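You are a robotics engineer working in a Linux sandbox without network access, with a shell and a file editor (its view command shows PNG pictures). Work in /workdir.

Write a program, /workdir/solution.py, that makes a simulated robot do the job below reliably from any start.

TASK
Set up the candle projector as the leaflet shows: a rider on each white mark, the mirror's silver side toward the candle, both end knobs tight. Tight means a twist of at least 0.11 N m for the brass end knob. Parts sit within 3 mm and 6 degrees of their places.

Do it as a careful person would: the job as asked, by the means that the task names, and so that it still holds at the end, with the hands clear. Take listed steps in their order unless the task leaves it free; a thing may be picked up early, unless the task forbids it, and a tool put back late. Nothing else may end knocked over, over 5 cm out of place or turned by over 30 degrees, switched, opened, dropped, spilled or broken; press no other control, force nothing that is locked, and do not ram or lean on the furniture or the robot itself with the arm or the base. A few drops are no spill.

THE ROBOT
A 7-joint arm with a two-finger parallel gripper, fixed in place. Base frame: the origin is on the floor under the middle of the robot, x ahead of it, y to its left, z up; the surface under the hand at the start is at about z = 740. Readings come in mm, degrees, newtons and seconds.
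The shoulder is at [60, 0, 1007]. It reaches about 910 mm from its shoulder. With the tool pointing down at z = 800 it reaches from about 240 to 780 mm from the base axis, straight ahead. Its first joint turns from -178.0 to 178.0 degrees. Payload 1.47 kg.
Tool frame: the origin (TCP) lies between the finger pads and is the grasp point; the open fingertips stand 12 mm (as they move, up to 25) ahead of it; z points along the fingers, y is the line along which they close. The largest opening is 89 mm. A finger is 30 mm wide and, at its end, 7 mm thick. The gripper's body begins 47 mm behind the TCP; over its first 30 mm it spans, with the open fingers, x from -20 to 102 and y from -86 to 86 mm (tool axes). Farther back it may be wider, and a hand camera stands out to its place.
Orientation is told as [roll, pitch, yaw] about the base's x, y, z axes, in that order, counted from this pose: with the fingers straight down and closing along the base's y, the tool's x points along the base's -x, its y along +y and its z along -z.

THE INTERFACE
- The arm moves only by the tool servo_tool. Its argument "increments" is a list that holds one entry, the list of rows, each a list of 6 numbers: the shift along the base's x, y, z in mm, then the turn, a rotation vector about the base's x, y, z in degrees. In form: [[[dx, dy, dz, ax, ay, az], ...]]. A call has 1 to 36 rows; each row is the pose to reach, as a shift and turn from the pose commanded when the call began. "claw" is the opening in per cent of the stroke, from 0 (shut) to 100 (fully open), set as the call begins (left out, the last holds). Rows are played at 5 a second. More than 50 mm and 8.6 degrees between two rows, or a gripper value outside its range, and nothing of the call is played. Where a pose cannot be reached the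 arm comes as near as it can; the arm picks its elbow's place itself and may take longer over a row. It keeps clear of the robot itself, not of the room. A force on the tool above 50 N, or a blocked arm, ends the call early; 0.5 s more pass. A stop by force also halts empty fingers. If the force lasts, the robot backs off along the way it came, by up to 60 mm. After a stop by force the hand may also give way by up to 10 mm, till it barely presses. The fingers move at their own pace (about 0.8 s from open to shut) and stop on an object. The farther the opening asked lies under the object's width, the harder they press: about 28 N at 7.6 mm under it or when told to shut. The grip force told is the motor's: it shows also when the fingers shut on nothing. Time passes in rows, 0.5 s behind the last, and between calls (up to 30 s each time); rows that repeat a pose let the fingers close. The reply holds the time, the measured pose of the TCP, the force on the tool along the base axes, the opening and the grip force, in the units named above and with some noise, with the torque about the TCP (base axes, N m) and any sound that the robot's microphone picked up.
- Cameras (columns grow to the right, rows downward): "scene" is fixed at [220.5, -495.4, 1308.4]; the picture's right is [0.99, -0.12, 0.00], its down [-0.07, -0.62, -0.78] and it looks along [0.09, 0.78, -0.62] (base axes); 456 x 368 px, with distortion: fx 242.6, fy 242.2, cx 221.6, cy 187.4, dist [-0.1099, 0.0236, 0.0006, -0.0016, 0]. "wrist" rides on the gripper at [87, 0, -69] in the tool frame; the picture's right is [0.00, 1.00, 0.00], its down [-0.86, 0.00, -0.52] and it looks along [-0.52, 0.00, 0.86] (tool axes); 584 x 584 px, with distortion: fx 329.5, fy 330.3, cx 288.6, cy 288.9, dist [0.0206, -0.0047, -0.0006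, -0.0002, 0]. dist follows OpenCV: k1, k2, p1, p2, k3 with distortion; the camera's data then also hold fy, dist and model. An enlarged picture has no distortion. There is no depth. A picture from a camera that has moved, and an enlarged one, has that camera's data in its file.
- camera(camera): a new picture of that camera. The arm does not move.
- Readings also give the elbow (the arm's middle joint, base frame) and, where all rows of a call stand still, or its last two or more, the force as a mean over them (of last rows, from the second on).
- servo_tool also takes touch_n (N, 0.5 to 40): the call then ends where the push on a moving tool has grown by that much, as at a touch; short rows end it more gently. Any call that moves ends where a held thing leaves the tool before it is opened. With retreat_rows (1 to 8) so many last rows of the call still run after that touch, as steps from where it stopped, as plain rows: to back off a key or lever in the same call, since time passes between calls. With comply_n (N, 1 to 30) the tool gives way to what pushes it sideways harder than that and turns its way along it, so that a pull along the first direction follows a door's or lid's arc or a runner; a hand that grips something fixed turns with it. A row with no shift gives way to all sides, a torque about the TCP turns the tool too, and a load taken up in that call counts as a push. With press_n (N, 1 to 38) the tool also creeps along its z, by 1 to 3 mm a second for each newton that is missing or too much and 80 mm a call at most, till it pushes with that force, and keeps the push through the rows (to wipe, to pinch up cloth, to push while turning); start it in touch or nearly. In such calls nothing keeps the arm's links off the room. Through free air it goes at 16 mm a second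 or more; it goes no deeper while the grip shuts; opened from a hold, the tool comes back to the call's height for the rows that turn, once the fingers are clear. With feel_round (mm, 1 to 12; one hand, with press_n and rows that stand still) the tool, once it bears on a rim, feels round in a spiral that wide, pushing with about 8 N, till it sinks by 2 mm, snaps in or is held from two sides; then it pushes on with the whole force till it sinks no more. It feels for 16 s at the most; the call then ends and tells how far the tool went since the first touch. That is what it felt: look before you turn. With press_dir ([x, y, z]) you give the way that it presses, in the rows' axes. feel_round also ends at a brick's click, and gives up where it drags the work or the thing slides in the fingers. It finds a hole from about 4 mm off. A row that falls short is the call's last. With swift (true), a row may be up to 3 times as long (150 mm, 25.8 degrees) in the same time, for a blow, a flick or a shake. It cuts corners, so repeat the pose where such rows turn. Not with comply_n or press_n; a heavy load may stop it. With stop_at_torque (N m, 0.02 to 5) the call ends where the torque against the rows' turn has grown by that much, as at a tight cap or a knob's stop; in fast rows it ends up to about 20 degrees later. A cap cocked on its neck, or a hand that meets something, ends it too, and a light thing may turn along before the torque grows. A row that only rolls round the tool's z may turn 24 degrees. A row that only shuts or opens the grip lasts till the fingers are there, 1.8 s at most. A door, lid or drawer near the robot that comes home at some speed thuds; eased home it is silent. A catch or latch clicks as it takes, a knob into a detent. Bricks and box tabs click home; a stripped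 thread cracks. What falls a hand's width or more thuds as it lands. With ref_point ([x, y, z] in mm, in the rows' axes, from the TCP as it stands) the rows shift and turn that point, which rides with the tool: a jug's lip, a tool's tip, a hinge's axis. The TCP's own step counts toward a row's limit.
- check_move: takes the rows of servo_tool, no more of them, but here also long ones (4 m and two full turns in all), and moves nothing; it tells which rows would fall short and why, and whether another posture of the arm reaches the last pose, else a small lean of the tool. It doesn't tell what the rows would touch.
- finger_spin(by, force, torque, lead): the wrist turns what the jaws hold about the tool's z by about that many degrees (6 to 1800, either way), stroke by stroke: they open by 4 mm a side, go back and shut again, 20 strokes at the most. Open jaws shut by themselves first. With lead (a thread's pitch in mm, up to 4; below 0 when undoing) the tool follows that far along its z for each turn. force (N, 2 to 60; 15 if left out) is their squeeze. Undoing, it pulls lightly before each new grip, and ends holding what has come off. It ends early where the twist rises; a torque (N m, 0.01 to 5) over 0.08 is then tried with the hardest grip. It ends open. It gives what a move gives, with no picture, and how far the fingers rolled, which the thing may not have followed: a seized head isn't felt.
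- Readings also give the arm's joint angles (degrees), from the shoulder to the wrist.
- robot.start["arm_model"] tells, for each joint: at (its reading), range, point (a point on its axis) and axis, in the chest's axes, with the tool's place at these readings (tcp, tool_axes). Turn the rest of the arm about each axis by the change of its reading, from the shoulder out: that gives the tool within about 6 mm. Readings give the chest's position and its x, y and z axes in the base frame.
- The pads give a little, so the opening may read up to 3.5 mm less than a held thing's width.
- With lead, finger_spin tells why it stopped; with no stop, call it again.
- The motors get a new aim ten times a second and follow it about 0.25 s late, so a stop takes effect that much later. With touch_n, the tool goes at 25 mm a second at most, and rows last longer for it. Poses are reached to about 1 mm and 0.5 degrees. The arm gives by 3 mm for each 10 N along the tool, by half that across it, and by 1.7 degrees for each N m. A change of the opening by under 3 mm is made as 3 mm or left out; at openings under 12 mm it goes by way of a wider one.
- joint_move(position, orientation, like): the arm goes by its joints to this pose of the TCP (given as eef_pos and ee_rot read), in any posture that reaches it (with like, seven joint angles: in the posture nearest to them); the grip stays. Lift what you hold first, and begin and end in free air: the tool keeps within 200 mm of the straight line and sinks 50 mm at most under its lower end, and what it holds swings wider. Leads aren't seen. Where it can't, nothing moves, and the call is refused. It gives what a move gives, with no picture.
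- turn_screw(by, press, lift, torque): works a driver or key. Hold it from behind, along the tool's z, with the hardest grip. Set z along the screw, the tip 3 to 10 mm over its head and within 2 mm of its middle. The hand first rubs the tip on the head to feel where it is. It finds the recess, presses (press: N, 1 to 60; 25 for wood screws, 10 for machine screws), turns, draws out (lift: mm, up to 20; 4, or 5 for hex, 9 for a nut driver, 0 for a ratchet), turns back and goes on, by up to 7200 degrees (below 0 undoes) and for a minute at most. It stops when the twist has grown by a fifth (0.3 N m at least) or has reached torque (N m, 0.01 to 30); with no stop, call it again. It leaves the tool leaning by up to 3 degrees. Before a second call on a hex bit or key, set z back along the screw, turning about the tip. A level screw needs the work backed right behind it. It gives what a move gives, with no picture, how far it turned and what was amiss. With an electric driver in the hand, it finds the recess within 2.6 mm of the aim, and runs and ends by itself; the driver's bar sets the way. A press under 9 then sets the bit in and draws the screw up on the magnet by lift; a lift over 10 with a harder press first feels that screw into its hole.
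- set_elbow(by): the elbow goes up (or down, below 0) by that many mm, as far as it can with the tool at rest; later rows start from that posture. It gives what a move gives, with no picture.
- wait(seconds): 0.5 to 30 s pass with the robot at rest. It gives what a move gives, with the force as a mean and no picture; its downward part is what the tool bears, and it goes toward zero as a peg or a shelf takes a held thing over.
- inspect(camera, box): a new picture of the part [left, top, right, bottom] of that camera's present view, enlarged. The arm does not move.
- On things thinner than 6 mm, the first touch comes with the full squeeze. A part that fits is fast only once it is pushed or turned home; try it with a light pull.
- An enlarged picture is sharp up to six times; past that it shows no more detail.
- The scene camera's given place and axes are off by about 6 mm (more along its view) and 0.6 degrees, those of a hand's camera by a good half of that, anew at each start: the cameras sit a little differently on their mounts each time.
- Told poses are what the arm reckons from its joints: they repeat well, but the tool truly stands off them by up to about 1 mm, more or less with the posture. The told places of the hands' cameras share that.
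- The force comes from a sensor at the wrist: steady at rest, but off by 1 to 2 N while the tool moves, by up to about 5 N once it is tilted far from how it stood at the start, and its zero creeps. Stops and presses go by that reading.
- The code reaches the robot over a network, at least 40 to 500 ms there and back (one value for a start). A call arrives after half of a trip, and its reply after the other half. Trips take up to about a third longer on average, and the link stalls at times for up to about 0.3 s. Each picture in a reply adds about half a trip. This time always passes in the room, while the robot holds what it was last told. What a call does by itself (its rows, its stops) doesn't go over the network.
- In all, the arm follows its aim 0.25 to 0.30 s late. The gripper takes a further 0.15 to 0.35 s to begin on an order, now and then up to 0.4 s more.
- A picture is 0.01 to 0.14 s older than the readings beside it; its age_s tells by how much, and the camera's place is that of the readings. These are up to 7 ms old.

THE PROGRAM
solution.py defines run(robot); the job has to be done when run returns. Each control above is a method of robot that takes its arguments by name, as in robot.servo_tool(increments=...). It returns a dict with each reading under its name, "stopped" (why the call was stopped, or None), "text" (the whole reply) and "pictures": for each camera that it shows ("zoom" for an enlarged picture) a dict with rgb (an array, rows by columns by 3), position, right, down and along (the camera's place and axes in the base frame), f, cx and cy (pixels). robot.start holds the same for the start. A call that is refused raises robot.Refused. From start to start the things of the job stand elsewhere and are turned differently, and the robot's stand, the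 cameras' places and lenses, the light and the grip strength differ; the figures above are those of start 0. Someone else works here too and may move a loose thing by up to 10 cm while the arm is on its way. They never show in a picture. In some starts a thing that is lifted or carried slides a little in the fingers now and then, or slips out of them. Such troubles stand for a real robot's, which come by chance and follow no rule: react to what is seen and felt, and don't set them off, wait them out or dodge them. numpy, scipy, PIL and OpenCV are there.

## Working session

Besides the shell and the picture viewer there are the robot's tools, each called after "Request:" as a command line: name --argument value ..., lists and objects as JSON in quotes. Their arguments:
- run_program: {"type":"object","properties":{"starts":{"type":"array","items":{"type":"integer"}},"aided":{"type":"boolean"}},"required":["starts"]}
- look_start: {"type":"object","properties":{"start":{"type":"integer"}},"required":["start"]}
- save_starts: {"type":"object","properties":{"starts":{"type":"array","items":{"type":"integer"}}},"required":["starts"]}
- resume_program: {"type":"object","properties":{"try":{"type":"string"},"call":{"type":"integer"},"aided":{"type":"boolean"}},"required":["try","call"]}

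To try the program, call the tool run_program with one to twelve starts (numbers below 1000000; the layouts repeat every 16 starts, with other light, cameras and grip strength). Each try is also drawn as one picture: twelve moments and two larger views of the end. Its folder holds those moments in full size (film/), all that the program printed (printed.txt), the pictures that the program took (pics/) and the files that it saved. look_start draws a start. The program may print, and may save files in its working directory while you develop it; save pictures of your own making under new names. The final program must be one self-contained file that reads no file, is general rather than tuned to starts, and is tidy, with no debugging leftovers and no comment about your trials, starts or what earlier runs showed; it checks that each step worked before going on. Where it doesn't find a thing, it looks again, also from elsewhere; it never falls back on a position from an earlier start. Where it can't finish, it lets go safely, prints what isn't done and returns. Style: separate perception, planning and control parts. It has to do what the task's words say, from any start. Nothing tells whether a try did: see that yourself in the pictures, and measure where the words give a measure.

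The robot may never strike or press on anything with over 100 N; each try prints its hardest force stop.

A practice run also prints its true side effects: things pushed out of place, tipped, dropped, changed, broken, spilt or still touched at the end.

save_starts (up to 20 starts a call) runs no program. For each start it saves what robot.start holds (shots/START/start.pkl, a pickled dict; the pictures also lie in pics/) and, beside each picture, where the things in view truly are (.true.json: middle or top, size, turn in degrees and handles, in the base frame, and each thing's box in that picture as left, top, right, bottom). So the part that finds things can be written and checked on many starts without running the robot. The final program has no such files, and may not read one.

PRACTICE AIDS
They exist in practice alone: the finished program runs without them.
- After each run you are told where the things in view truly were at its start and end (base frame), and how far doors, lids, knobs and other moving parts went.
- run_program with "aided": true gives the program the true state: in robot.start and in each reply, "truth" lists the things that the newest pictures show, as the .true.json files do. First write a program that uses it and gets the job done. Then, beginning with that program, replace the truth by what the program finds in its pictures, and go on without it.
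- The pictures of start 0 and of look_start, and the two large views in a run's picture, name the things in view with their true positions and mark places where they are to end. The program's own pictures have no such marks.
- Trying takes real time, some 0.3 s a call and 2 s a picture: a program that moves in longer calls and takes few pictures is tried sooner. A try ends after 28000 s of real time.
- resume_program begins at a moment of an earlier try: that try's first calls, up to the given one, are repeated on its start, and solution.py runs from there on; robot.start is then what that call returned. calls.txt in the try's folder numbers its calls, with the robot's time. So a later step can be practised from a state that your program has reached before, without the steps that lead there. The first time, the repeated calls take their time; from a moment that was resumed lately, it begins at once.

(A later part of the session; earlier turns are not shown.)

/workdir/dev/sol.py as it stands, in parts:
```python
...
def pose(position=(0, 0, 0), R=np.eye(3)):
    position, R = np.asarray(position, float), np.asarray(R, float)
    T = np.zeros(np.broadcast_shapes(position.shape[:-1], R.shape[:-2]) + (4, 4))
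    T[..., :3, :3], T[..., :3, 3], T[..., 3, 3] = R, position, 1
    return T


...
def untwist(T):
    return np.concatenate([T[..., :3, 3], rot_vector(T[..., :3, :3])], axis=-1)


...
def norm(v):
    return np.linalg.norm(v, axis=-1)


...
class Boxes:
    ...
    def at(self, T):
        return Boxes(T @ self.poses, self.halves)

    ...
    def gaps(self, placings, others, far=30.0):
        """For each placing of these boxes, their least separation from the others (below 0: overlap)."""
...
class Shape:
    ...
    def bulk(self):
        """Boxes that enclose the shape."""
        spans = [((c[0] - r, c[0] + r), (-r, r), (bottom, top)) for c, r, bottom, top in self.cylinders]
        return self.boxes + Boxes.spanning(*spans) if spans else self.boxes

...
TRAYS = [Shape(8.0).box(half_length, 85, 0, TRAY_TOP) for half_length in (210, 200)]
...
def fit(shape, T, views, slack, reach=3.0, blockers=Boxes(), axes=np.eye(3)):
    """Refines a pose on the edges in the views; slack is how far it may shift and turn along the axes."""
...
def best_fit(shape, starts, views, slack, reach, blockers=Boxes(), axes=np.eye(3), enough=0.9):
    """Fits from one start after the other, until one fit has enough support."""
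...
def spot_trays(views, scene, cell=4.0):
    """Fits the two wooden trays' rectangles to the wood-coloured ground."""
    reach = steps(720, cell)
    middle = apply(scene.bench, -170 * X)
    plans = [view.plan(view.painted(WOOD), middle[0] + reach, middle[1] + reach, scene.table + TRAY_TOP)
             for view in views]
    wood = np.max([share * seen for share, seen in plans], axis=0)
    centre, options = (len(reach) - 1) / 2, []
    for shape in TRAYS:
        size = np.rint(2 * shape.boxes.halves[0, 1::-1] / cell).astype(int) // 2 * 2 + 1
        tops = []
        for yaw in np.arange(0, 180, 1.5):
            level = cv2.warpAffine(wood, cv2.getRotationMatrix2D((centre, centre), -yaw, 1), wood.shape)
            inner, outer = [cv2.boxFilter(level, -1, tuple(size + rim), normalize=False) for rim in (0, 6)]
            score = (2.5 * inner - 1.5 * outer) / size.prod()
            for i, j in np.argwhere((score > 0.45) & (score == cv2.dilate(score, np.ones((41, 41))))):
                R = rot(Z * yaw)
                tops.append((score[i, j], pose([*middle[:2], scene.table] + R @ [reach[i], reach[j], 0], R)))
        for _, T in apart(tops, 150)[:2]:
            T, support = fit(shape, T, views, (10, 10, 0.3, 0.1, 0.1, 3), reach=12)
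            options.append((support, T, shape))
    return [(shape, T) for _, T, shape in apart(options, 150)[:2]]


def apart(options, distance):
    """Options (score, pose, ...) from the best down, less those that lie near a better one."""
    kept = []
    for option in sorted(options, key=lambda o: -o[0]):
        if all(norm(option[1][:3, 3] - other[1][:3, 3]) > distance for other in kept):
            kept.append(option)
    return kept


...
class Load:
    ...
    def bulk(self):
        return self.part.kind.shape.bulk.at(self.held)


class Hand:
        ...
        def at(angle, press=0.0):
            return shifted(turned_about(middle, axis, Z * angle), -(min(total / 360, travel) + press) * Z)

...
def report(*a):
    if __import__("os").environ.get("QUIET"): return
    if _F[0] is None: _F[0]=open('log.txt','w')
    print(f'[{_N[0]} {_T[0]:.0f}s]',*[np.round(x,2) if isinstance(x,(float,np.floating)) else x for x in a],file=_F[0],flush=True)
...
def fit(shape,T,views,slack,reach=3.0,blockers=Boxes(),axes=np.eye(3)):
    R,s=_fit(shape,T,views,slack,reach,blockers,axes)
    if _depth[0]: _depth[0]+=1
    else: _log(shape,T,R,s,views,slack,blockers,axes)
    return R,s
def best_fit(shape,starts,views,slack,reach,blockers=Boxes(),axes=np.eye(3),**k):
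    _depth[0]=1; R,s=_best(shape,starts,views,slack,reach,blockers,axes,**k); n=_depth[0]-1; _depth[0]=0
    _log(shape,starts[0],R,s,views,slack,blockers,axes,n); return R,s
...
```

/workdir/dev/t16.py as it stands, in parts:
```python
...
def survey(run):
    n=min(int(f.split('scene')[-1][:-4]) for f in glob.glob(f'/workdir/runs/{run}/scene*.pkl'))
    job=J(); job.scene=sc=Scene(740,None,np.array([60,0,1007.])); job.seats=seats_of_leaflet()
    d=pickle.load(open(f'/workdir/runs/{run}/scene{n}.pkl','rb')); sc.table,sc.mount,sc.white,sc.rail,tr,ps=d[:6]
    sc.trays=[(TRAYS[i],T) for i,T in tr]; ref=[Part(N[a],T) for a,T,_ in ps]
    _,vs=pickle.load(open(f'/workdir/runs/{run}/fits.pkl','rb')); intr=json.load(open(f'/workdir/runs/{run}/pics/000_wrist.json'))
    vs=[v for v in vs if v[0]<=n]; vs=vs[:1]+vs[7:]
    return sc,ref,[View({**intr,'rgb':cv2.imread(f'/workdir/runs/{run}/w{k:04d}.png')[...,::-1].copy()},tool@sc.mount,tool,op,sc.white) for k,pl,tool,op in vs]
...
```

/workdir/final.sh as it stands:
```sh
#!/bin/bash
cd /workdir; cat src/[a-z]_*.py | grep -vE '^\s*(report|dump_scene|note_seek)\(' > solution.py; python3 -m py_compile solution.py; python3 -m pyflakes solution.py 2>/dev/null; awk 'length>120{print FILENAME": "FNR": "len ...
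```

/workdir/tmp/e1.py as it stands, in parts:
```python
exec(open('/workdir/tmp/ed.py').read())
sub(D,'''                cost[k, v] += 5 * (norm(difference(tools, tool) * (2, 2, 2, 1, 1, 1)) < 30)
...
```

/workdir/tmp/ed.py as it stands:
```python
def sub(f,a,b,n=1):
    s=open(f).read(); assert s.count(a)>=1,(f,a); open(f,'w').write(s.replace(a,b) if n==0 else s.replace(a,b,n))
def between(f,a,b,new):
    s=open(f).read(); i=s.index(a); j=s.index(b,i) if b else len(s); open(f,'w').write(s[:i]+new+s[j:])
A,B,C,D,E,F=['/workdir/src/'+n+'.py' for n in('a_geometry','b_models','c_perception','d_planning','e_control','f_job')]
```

View /workdir/tmp/m.png

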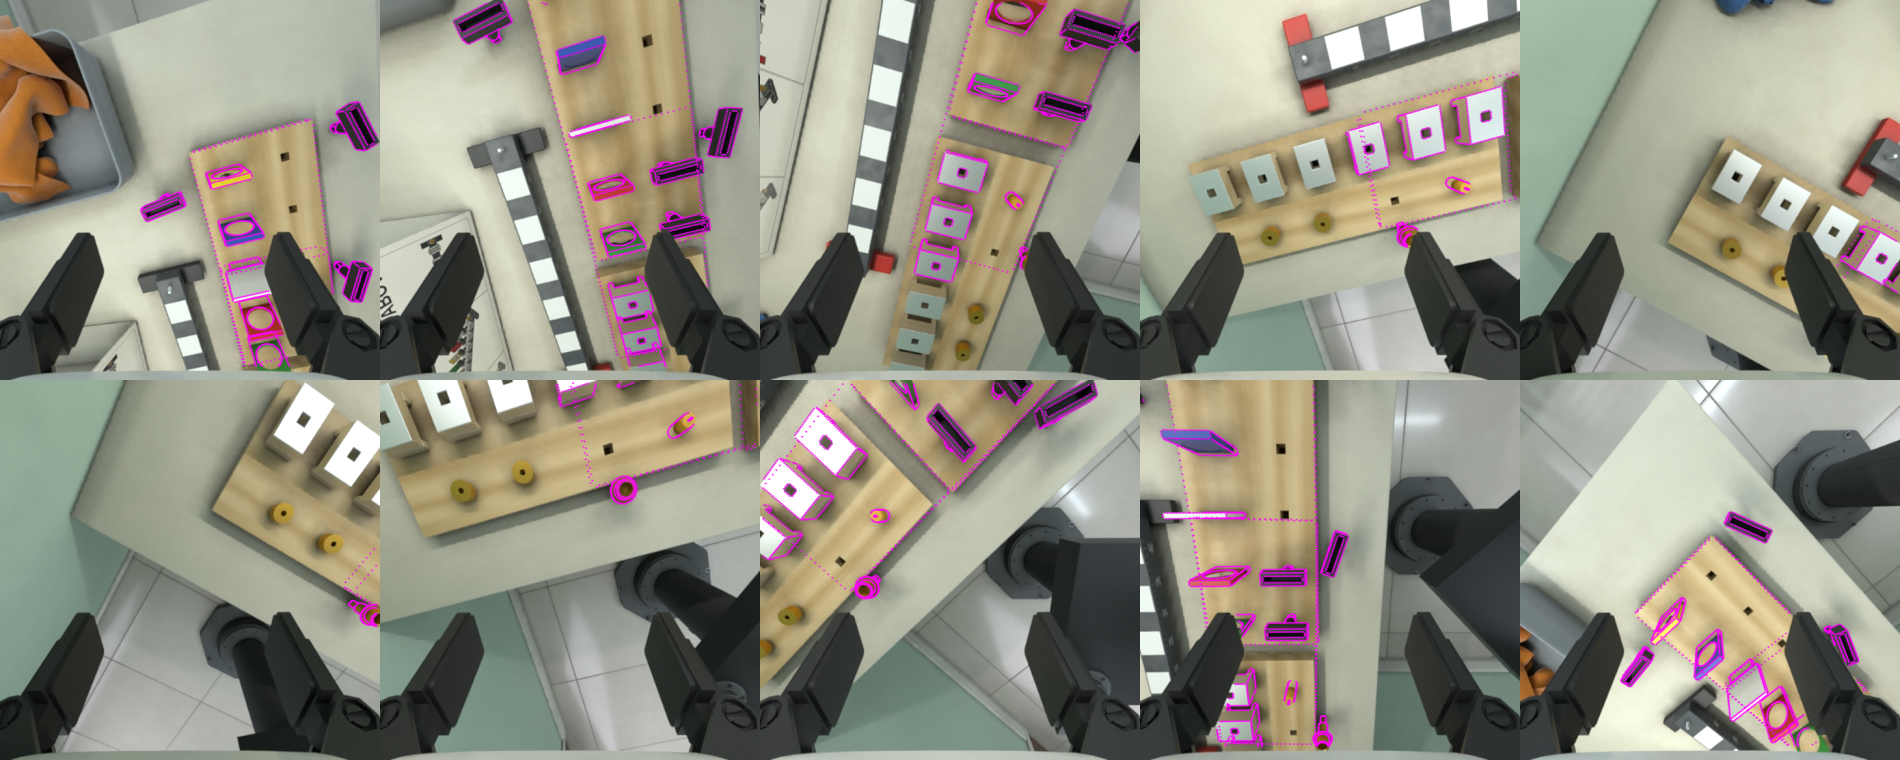

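```bash
cd /workdir; export OMP_NUM_THREADS=1 OPENBLAS_NUM_THREADS=1; python - <<'E'
exec(open('/workdir/tmp/ed.py').read())
sub(C,'''        for _, T in apart(tops, 150)[:2]:
            T, support = fit(shape, T, views, (10, 10, 0.3, 0.1, 0.1, 3), reach=12)
            options.append((support, T, shape))
    return [(shape, T) for _, T, shape in apart(options, 150)[:2]]
''','''        for _, T in apart(tops, 60)[:5]:
            T, support = fit(shape, T, views, (10, 10, 0.3, 0.1, 0.1, 3), reach=12)
            options.append((support, T, shape))
    trays = []
    for support, T, shape in sorted(options, key=lambda option: -option[0]):
        report('tray', support, TRAYS.index(shape), untwist(T)[[0, 1, 5]])
        if all(shape.bulk.gaps(T[None], other.bulk.at(place))[0] > -15 for other, place in trays):
            trays.append((shape, T))
    return trays[:len(TRAYS)]
''')
E
cat src/[a-z]_*.py tmp/dbg.py > dev/sol.py; cat > dev/t26.py <<'E'
from t16 import *
log=[]
sol.report=lambda *a: log.append(a) if a[0]=='tray' else 0
for run in sys.argv[1:]:
    try: sc,ref,V=survey(run)
    except Exception as e: continue
    log.clear(); t=time.time(); new=spot_trays(V,sc)
    d=[min((round(float(norm(T[:3,3]-U[:3,3])),1),a is b) for b,U in sc.trays) for a,T in new]
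    print(run,d,len(log),' '.join(f'{s:.2f}/{k}@{x[0]:.0f},{x[1]:.0f}' for _,s,k,x in log[:6]),'%.0fs'%(time.time()-t),flush=True)
E
cd tmp/scratch; R=$(cd /workdir/runs; ls -d 03* 029* 027* 026* 025* 2>/dev/null); (QUIET=1 python /workdir/dev/t26.py $(echo "$R" | awk 'NR%2') > a.txt & QUIET=1 python /workdir/dev/t26.py $(echo "$R" | awk 'NR%2==0') > b.txt; wait); sort a.txt b.txt
```

```text
027_start28 [(0.1, True), (0.1, True)] 9 0.85/0@489,423 0.74/1@490,-27 0.70/1@489,433 0.63/0@490,-18 0.61/0@489,270 0.61/1@489,258 4s
027_start33 [(0.2, True), (0.6, True)] 10 0.82/0@450,478 0.76/1@440,23 0.72/1@450,488 0.65/0@440,33 0.36/0@446,319 0.35/1@446,316 4s
027_start34 [(0.1, True), (0.1, True)] 10 0.78/0@171,607 0.75/1@472,293 0.67/1@164,614 0.60/0@465,300 0.24/1@326,446 0.24/0@322,450 4s
027_start35 [(0.1, True), (0.2, True)] 10 0.78/0@86,616 0.73/1@401,293 0.70/1@79,623 0.64/0@394,300 0.36/0@194,504 0.35/1@200,498 4s
027_start36 [(0.0, True), (10.0, False)] 7 0.84/1@440,-177 0.75/0@440,-187 0.58/0@439,252 0.54/1@439,249 0.13/0@444,127 0.13/1@436,25 3s
029_start37 [(0.0, True), (0.0, True)] 6 0.77/0@417,360 0.74/1@440,-77 0.68/1@418,370 0.60/0@440,-67 0.20/0@429,132 0.17/1@426,125 3s
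029_start38 [(0.1, True), (0.1, True)] 9 0.85/0@82,603 0.71/1@401,292 0.70/1@75,609 0.65/0@394,298 0.55/1@199,491 0.48/0@248,443 4s
029_start39 [(0.2, True), (0.1, True)] 8 0.79/0@440,373 0.68/1@440,-77 0.66/1@440,381 0.59/0@440,-67 0.33/1@439,209 0.22/0@441,221 4s
029_start41 [(0.1, True), (0.1, True)] 10 0.83/0@439,473 0.74/1@440,24 0.70/1@439,483 0.67/0@440,33 0.59/0@440,239 0.58/1@440,148 4s
029_start44 [(0.3, True), (0.1, True)] 10 0.86/0@489,423 0.73/1@490,-27 0.70/1@489,432 0.67/0@490,-17 0.61/0@490,266 0.61/1@490,260 3s
030_start40 [(0.1, True), (0.1, True)] 9 0.86/0@439,373 0.81/1@440,-77 0.74/0@438,-87 0.74/1@439,382 0.19/0@450,205 0.17/1@449,202 4s
030_start42 [(0.1, True), (0.3, True)] 10 0.79/1@435,328 0.77/0@129,643 0.69/0@428,336 0.61/1@122,649 0.35/0@229,539 0.33/1@236,532 4s
030_start43 [(0.1, True), (0.1, True)] 9 0.78/0@447,317 0.76/1@440,-127 0.75/0@440,-137 0.59/1@447,290 0.36/0@443,169 0.35/1@443,159 4s
030_start45 [(0.1, True), (0.1, True)] 8 0.75/0@446,307 0.74/1@437,-127 0.66/0@436,-116 0.65/1@445,317 0.42/0@448,167 0.24/1@440,162 4s
030_start46 [(0.2, True), (0.1, True)] 10 0.78/0@117,645 0.67/1@110,652 0.65/1@436,328 0.57/0@429,335 0.50/0@284,480 0.48/1@232,531 5s
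030_start47 [(0.1, True), (0.0, True)] 9 0.81/0@448,380 0.73/1@490,-77 0.63/0@490,-67 0.62/1@449,355 0.22/0@468,212 0.21/1@470,121 4s
030_start48 [(0.0, True), (0.1, True)] 6 0.83/0@439,323 0.81/1@440,-127 0.75/0@440,-137 0.70/1@439,333 0.62/0@439,169 0.60/1@439,162 3s
030_start49 [(0.2, True), (0.1, True)] 10 0.78/0@450,478 0.76/1@440,23 0.71/1@450,488 0.70/0@440,33 0.37/0@445,319 0.36/1@445,317 4s
030_start50 [(0.1, True), (0.0, True)] 10 0.78/1@472,292 0.77/0@171,607 0.71/1@164,614 0.63/0@465,299 0.31/1@275,501 0.30/0@322,451 4s
030_start53 [(0.1, True), (0.0, True)] 8 0.78/0@416,359 0.75/1@439,-78 0.69/1@417,369 0.61/0@439,-67 0.24/0@428,131 0.22/1@428,205 4s
031_start0 [(0.1, True), (0.1, True)] 6 0.81/1@440,-127 0.81/0@439,323 0.69/1@439,332 0.66/0@440,-130 0.61/0@439,169 0.60/1@439,160 4s
031_start10 [(234.4, False), (0.0, True)] 10 0.78/0@130,643 0.77/1@436,328 0.66/0@429,335 0.54/1@183,590 0.28/1@293,475 0.27/0@341,426 4s
031_start5 [(0.0, True), (0.1, True)] 6 0.82/0@416,360 0.78/1@440,-77 0.75/1@417,370 0.67/0@440,-67 0.20/1@426,124 0.19/0@425,131 4s
032_start100 [(0.0, True), (0.0, True)] 8 0.78/1@440,-177 0.68/0@440,-187 0.51/0@439,251 0.48/1@439,248 0.47/1@440,-47 0.47/0@440,-42 4s
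032_start101 [(0.0, True), (0.0, True)] 7 0.82/0@417,359 0.78/1@440,-78 0.73/1@418,369 0.64/0@440,-68 0.21/0@428,131 0.20/1@425,124 4s
032_start102 [(0.0, True), (0.0, True)] 9 0.85/0@81,603 0.78/1@401,293 0.69/0@394,299 0.66/1@74,610 0.53/1@141,547 0.52/1@198,491 4s
032_start103 [(0.0, True), (0.0, True)] 7 0.77/0@439,373 0.64/1@440,-77 0.63/1@439,381 0.53/0@440,-71 0.47/1@440,48 0.46/0@439,136 4s
032_start104 [(0.0, True), (0.0, True)] 9 0.85/0@439,373 0.80/1@440,-77 0.73/0@438,-87 0.69/1@439,383 0.20/0@449,205 0.18/1@448,203 4s
032_start105 [(0.0, True), (0.0, True)] 8 0.86/0@439,473 0.73/1@441,24 0.71/1@439,483 0.68/0@440,34 0.60/0@440,239 0.58/1@439,310 4s
032_start106 [(0.0, True), (0.0, True)] 10 0.83/0@130,644 0.76/1@436,328 0.67/1@123,651 0.67/0@429,335 0.33/1@240,531 0.33/1@294,476 4s
032_start107 [(0.0, True), (0.0, True)] 9 0.81/0@447,317 0.79/1@440,-127 0.71/0@440,-117 0.69/1@447,327 0.46/0@449,202 0.34/1@445,159 4s
032_start108 [(0.0, True), (0.0, True)] 8 0.84/0@490,422 0.77/1@491,-27 0.72/0@491,-17 0.67/1@491,432 0.60/0@491,268 0.59/1@491,259 3s
032_start109 [(0.0, True), (0.0, True)] 8 0.77/0@446,307 0.76/1@437,-127 0.67/0@436,-116 0.64/1@446,315 0.45/0@448,191 0.20/0@442,91 4s
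```

```bash
cd /workdir; export OMP_NUM_THREADS=1 OPENBLAS_NUM_THREADS=1; python - <<'E'
exec(open('/workdir/tmp/ed.py').read())
sub(C,'''        for _, T in apart(tops, 60)[:5]:
            T, support = fit(shape, T, views, (10, 10, 0.3, 0.1, 0.1, 3), reach=12)
''','''        for _, T in apart(tops, 60)[:5]:
            starts = T @ pose(np.outer((0, -20, 20), X))
            T, support = best_fit(shape, starts, views, (10, 10, 0.3, 0.1, 0.1, 3), 12, enough=0.7)
''')
E
cat src/[a-z]_*.py tmp/dbg.py > dev/sol.py; cd tmp/scratch; R=$(cd /workdir/runs; ls -d 03* 029* 027* 2>/dev/null); (QUIET=1 python /workdir/dev/t26.py $(echo "$R" | awk 'NR%2') > a.txt & QUIET=1 python /workdir/dev/t26.py $(echo "$R" | awk 'NR%2==0') > b.txt; wait); sort a.txt b.txt | cut -c1-110
```

```text
027_start28 [(0.1, True), (10.0, False)] 9 0.85/0@489,423 0.74/0@490,-37 0.74/1@490,-27 0.70/1@489,433 0.61/0@
027_start33 [(0.2, True), (0.3, True)] 10 0.82/0@450,478 0.72/1@440,23 0.72/1@450,488 0.67/0@440,13 0.47/1@448
027_start34 [(0.1, True), (0.1, True)] 10 0.78/0@171,607 0.75/1@472,293 0.67/0@479,286 0.67/1@164,614 0.24/1@3
027_start35 [(0.1, True), (0.2, True)] 10 0.78/0@86,616 0.73/1@401,293 0.70/1@79,623 0.67/0@408,286 0.36/1@200
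027_start36 [(0.0, True), (31.7, False)] 7 0.84/1@440,-177 0.76/0@439,273 0.75/0@440,-187 0.69/1@439,263 0.13/
029_start37 [(0.0, True), (0.0, True)] 6 0.77/0@417,360 0.74/1@440,-77 0.68/1@418,370 0.66/0@440,-87 0.20/0@42
029_start38 [(0.1, True), (0.1, True)] 9 0.85/0@82,603 0.72/1@401,292 0.70/1@75,609 0.69/0@408,285 0.55/1@199,
029_start39 [(0.2, True), (0.0, True)] 8 0.79/0@440,373 0.74/1@440,363 0.68/1@440,-77 0.63/0@440,-87 0.33/1@43
029_start41 [(0.1, True), (0.1, True)] 10 0.83/0@439,473 0.74/1@440,24 0.70/1@439,483 0.70/0@440,14 0.59/1@439
029_start44 [(0.3, True), (0.1, True)] 10 0.86/0@489,423 0.74/1@489,413 0.73/1@490,-27 0.72/0@490,-37 0.61/0@4
030_start40 [(0.1, True), (0.1, True)] 9 0.86/0@439,373 0.81/1@440,-77 0.74/0@438,-87 0.74/1@439,382 0.19/0@45
030_start42 [(0.1, True), (0.3, True)] 10 0.78/1@435,328 0.76/0@129,643 0.75/0@442,321 0.69/1@136,636 0.35/0@2
030_start43 [(0.2, True), (0.1, True)] 9 0.78/0@447,317 0.76/1@440,-127 0.75/0@440,-137 0.70/1@447,307 0.36/0@
030_start45 [(0.1, True), (0.1, True)] 8 0.75/0@446,307 0.74/1@437,-127 0.70/1@446,297 0.70/0@437,-137 0.45/0@
030_start46 [(0.2, True), (1.0, True)] 10 0.78/0@117,645 0.70/1@124,638 0.67/1@437,327 0.60/0@443,321 0.51/1@2
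030_start47 [(0.1, True), (0.0, True)] 9 0.81/0@448,380 0.73/1@490,-77 0.72/1@448,370 0.69/0@490,-87 0.22/0@46
030_start48 [(0.1, True), (9.9, False)] 6 0.81/1@440,-127 0.75/1@439,313 0.75/0@440,-137 0.72/0@439,326 0.62/0
030_start49 [(0.2, True), (0.1, True)] 10 0.78/0@450,478 0.76/1@440,23 0.74/0@440,13 0.71/1@450,488 0.47/1@448
030_start50 [(0.1, True), (0.0, True)] 10 0.78/1@472,292 0.77/0@171,607 0.72/0@479,285 0.71/1@164,614 0.44/0@2
030_start53 [(0.1, True), (0.0, True)] 8 0.78/0@416,359 0.75/1@439,-78 0.70/1@415,349 0.70/0@439,-88 0.24/0@42
031_start0 [(0.1, True), (9.9, False)] 6 0.81/1@440,-127 0.75/0@440,-137 0.72/1@439,313 0.72/0@439,326 0.60/0@
031_start10 [(234.4, False), (0.0, True)] 10 0.78/0@130,643 0.77/1@436,328 0.76/0@443,320 0.54/1@183,590 0.28/
031_start5 [(0.0, True), (0.1, True)] 6 0.82/0@416,360 0.78/1@440,-77 0.75/1@417,370 0.68/0@440,-87 0.19/1@425
032_start100 [(0.0, True), (22.1, True)] 8 0.77/1@440,-177 0.69/0@439,273 0.68/0@440,-187 0.62/1@439,263 0.49/
032_start101 [(0.0, True), (0.0, True)] 7 0.82/0@417,359 0.78/1@440,-78 0.73/1@418,369 0.70/0@440,-88 0.21/0@4
032_start102 [(0.0, True), (0.0, True)] 9 0.85/0@81,603 0.78/1@401,293 0.76/0@408,286 0.75/1@88,597 0.55/1@125
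032_start103 [(0.0, True), (0.0, True)] 7 0.77/0@439,373 0.71/1@439,363 0.64/1@440,-77 0.62/0@440,-87 0.49/0@4
032_start104 [(0.0, True), (0.0, True)] 9 0.85/0@439,373 0.80/1@440,-77 0.73/0@438,-87 0.72/1@439,383 0.20/0@4
032_start105 [(0.0, True), (10.1, False)] 8 0.86/0@439,473 0.75/0@440,13 0.74/1@441,24 0.71/1@439,483 0.61/1@4
032_start106 [(0.0, True), (1.7, True)] 10 0.83/0@130,644 0.76/1@437,326 0.76/1@137,637 0.72/0@443,321 0.35/1@
032_start107 [(0.0, True), (0.0, True)] 9 0.81/0@447,317 0.79/1@440,-127 0.75/1@448,307 0.71/0@440,-117 0.48/0
032_start108 [(0.0, True), (1.9, True)] 8 0.84/0@490,422 0.72/1@490,412 0.72/1@491,-29 0.72/0@491,-17 0.60/1@4
032_start109 [(0.0, True), (0.0, True)] 8 0.77/0@446,307 0.76/1@437,-127 0.71/0@437,-137 0.70/1@446,297 0.47/0
```

```bash
cd /workdir; export OMP_NUM_THREADS=1 OPENBLAS_NUM_THREADS=1; python - <<'E'
exec(open('/workdir/tmp/ed.py').read())
between(C,"        for _, T in apart(tops, 60)[:5]:","def apart(options",'''        starts = [T @ pose(x * X) for _, T in apart(tops, 60)[:4] for x in (0, -20, 20)]
        options.append([(shape, *fit(shape, T, views, (10, 10, 0.3, 0.1, 0.1, 3), reach=12)) for T in starts])
    pairs = [(a, b) for a, b in product(*options) if a[0].bulk.gaps(a[1][None], b[0].bulk.at(b[1]))[0] > -15]
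    best = max(pairs or zip(chain(*options)), key=lambda trays: sum(support for _, _, support in trays), default=())
    report('tray', *[x for _, T, s in best for x in (s, untwist(T)[[0, 1, 5]])])
    return [(shape, T) for shape, T, _ in best]


''')
E
sed -n '/^def spot_trays/,/^def apart/p' src/c_perception.py
cat src/[a-z]_*.py tmp/dbg.py > dev/sol.py; cat > dev/t26.py <<'E'
from t16 import *
log=[]
sol.report=lambda *a: log.append(a) if a[0]=='tray' else 0
for run in sys.argv[1:]:
    try: sc,ref,V=survey(run)
    except Exception as e: continue
    log.clear(); t=time.time(); new=spot_trays(V,sc)
    d=[min((round(float(norm(T[:3,3]-U[:3,3])),1),a is b) for b,U in sc.trays) for a,T in new]
    print(run,d,*[np.round(x,2) if np.ndim(x)==0 else x.round() for x in log[0][1:]],'%.0fs'%(time.time()-t),flush=True)
E
cd tmp/scratch; R=$(cd /workdir/runs; ls -d 03* 029* 027* 2>/dev/null); (QUIET=1 python /workdir/dev/t26.py $(echo "$R" | awk 'NR%2') > a.txt & QUIET=1 python /workdir/dev/t26.py $(echo "$R" | awk 'NR%2==0') > b.txt; wait); sort a.txt b.txt | cut -c1-120
```

```text
def spot_trays(views, scene, cell=4.0):
    """Fits the two wooden trays' rectangles to the wood-coloured ground."""
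    reach = steps(720, cell)
    middle = apply(scene.bench, -170 * X)
    plans = [view.plan(view.painted(WOOD), middle[0] + reach, middle[1] + reach, scene.table + TRAY_TOP)
             for view in views]
    wood = np.max([share * seen for share, seen in plans], axis=0)
    centre, options = (len(reach) - 1) / 2, []
    for shape in TRAYS:
        size = np.rint(2 * shape.boxes.halves[0, 1::-1] / cell).astype(int) // 2 * 2 + 1
        tops = []
        for yaw in np.arange(0, 180, 1.5):
            level = cv2.warpAffine(wood, cv2.getRotationMatrix2D((centre, centre), -yaw, 1), wood.shape)
            inner, outer = [cv2.boxFilter(level, -1, tuple(size + rim), normalize=False) for rim in (0, 6)]
            score = (2.5 * inner - 1.5 * outer) / size.prod()
            for i, j in np.argwhere((score > 0.45) & (score == cv2.dilate(score, np.ones((41, 41))))):
                R = rot(Z * yaw)
                tops.append((score[i, j], pose([*middle[:2], scene.table] + R @ [reach[i], reach[j], 0], R)))
        starts = [T @ pose(x * X) for _, T in apart(tops, 60)[:4] for x in (0, -20, 20)]
        options.append([(shape, *fit(shape, T, views, (10, 10, 0.3, 0.1, 0.1, 3), reach=12)) for T in starts])
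    pairs = [(a, b) for a, b in product(*options) if a[0].bulk.gaps(a[1][None], b[0].bulk.at(b[1]))[0] > -15]
    best = max(pairs or zip(chain(*options)), key=lambda trays: sum(support for _, _, support in trays), default=())
    report('tray', *[x for _, T, s in best for x in (s, untwist(T)[[0, 1, 5]])])
    return [(shape, T) for shape, T, _ in best]


def apart(options, distance):
027_start28 [(0.1, True), (0.1, True)] 0.85 [489. 423.  90.] 0.74 [490. -27.  90.] 5s
027_start33 [(0.2, True), (0.6, True)] 0.82 [450. 478.  89.] 0.76 [440.  23.  90.] 5s
027_start34 [(0.1, True), (0.1, True)] 0.78 [171. 607. 135.] 0.75 [472. 293. 135.] 5s
027_start35 [(0.1, True), (0.2, True)] 0.78 [ 86. 616. 136.] 0.73 [401. 293. 135.] 5s
027_start36 [(31.7, False), (0.0, True)] 0.76 [439. 273.  90.] 0.84 [ 440. -177.   90.] 4s
029_start37 [(0.0, True), (0.0, True)] 0.77 [417. 360.  85.] 0.74 [440. -77.  90.] 4s
029_start38 [(0.1, True), (0.1, True)] 0.85 [ 82. 603. 137.] 0.71 [401. 292. 135.] 5s
029_start39 [(0.2, True), (0.1, True)] 0.79 [440. 373.  90.] 0.68 [440. -77.  90.] 4s
029_start41 [(0.1, True), (0.1, True)] 0.83 [439. 473.  90.] 0.74 [440.  24.  90.] 4s
029_start44 [(0.3, True), (0.1, True)] 0.86 [489. 423.  90.] 0.73 [490. -27.  90.] 4s
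030_start40 [(0.1, True), (0.1, True)] 0.86 [439. 373.  90.] 0.81 [440. -77.  78.] 4s
030_start42 [(0.3, True), (0.1, True)] 0.77 [129. 643. 135.] 0.79 [435. 328. 135.] 5s
030_start43 [(0.1, True), (0.1, True)] 0.78 [447. 317.  91.] 0.76 [ 440. -127.   90.] 5s
030_start45 [(0.1, True), (0.1, True)] 0.75 [446. 307.  91.] 0.74 [ 437. -127.   93.] 5s
030_start46 [(0.2, True), (0.1, True)] 0.78 [117. 645. 135.] 0.65 [436. 328. 135.] 5s
030_start47 [(0.1, True), (0.0, True)] 0.81 [448. 380.  93.] 0.73 [490. -77.  90.] 5s
030_start48 [(0.0, True), (0.1, True)] 0.83 [439. 323.  90.] 0.81 [ 440. -127.   90.] 4s
030_start49 [(0.2, True), (0.1, True)] 0.78 [450. 478.  89.] 0.76 [440.  23.  90.] 4s
030_start50 [(0.0, True), (0.1, True)] 0.77 [171. 607. 135.] 0.78 [472. 292. 135.] 4s
030_start53 [(0.1, True), (0.0, True)] 0.78 [416. 359.  85.] 0.75 [439. -78.  90.] 4s
031_start0 [(0.1, True), (0.1, True)] 0.81 [439. 323.  90.] 0.81 [ 440. -127.   90.] 4s
031_start10 [(234.4, False), (0.0, True)] 0.78 [130. 643. 135.] 0.77 [436. 328. 135.] 4s
031_start5 [(0.0, True), (0.1, True)] 0.82 [416. 360.  85.] 0.78 [440. -77.  90.] 4s
032_start100 [(22.1, True), (0.0, True)] 0.69 [439. 273.  90.] 0.78 [ 440. -177.   90.] 4s
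032_start101 [(0.0, True), (0.0, True)] 0.82 [417. 359.  85.] 0.78 [440. -78.  90.] 4s
032_start102 [(0.0, True), (0.0, True)] 0.85 [ 81. 603. 137.] 0.78 [401. 293. 135.] 4s
032_start103 [(0.0, True), (0.0, True)] 0.77 [439. 373.  90.] 0.64 [440. -77.  90.] 4s
032_start104 [(0.0, True), (0.0, True)] 0.85 [439. 373.  90.] 0.8 [440. -77.  78.] 5s
032_start105 [(0.0, True), (0.0, True)] 0.86 [439. 473.  90.] 0.73 [441.  24.  90.] 5s
032_start106 [(0.0, True), (0.0, True)] 0.83 [130. 644. 135.] 0.76 [436. 328. 135.] 5s
032_start107 [(0.0, True), (0.0, True)] 0.81 [447. 317.  91.] 0.79 [ 440. -127.   90.] 4s
032_start108 [(0.0, True), (0.0, True)] 0.84 [490. 422.  90.] 0.77 [491. -27.  90.] 5s
032_start109 [(0.0, True), (0.0, True)] 0.77 [446. 307.  91.] 0.76 [ 437. -127.   93.] 5s
```

```bash
cd /workdir; ./final.sh; grep -nE "report|dump_scene|note_seek|_N\b|traceback|pickle|open\(|truth|imwrite" solution.py; grep -n "#" solution.py | grep -v "====" ; python - <<'E'
import ast,builtins,re
src=open('/workdir/solution.py').read(); t=ast.parse(src)
defs=[n.name for n in ast.walk(t) if isinstance(n,(ast.FunctionDef,ast.ClassDef))]+[x.id for n in t.body if isinstance(n,ast.Assign) for g in n.targets for x in ast.walk(g) if isinstance(x,ast.Name)]
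print('unused:',[d for d in set(defs) if len(re.findall(r'\b'+d+r'\b',src))<2 and not d.startswith('__')])
bound=set(defs)|set(dir(builtins))|{n.id for n in ast.walk(t) if isinstance(n,ast.Name) and isinstance(n.ctx,ast.Store)}|{a.arg for a in ast.walk(t) if isinstance(a,ast.arg)}|{(a.asname or a.name) for a in ast.walk(t) if isinstance(a,ast.alias)}|{h.name for h in ast.walk(t) if isinstance(h,ast.ExceptHandler)}
print('unbound:',{n.id for n in ast.walk(t) if isinstance(n,ast.Name)}-bound)
E
rm -rf tmp/src_033; cp -r src tmp/src_033; cp solution.py tmp/solution_033.py; tail -62 solution.py
```

```text
2146 solution.py
16:# Geometry
258:# Models of the kit and of the hand
260:# A part's frame has its origin under its foot, z up, and x along the rail once it is fitted.
766:# Perception
1304:# Planning
1568:# Control
1882:# The job
unused: ['run']
unbound: set()
            self.judge(filled, support, 2.5)

    def next_seat(self):
        return next((seat for seat in self.seats if not seat.done and seat.attempts < self.PATIENCE
                     and (seat.under is None or seat.under.done)), None)

    def attempt(self, seat):
        seat.attempts += 1
        if self.hand.load:
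            self.hand.set_down()
        if seat.attempts % 3 == 0:
            self.survey.check_rail()
            self.review(seat)
        if not seat.filled:
            self.fill(seat)
        if seat.filled and seat.thread:
            self.screw(seat)

    def assemble(self):
        while seat := self.next_seat():
            attempted(self.attempt, seat)

    def inspect(self):
        """Goes over the whole rail once more."""
        if self.hand.load:
            attempted(self.hand.set_down)
        attempted(self.survey.check_rail)
        for seat in self.seats:
            if seat.under is None and not self.hand.load:
                attempted(self.review, seat)

    def perform(self):
        if not any(attempted(self.survey.take_stock) for _ in range(3)):
            return
        while self.next_seat():
            self.assemble()
            self.inspect()

    def withdraw(self):
        """Leaves the hand empty, open and well above the trays."""
        if self.hand.load:
            self.hand.set_down()
        if self.scene.rail is not None:
            self.hand.face(apply(self.scene.bench, -170 * X), 330)


def attempted(step, *arguments):
    """Tells whether the step worked. A reckoning that comes to nothing is a setback like any other."""
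    try:
        step(*arguments)
    except (Trouble, ValueError) as trouble:
        print(f'Setback: {trouble}.')
        return False
    return True


def run(robot):
    job = Job(robot)
    job.perform()
    attempted(job.withdraw)
    left = [seat.name for seat in job.seats if not seat.done]
    print('Not done: ' + ', '.join(left) + '.' if left else 'The projector is set up.')
```

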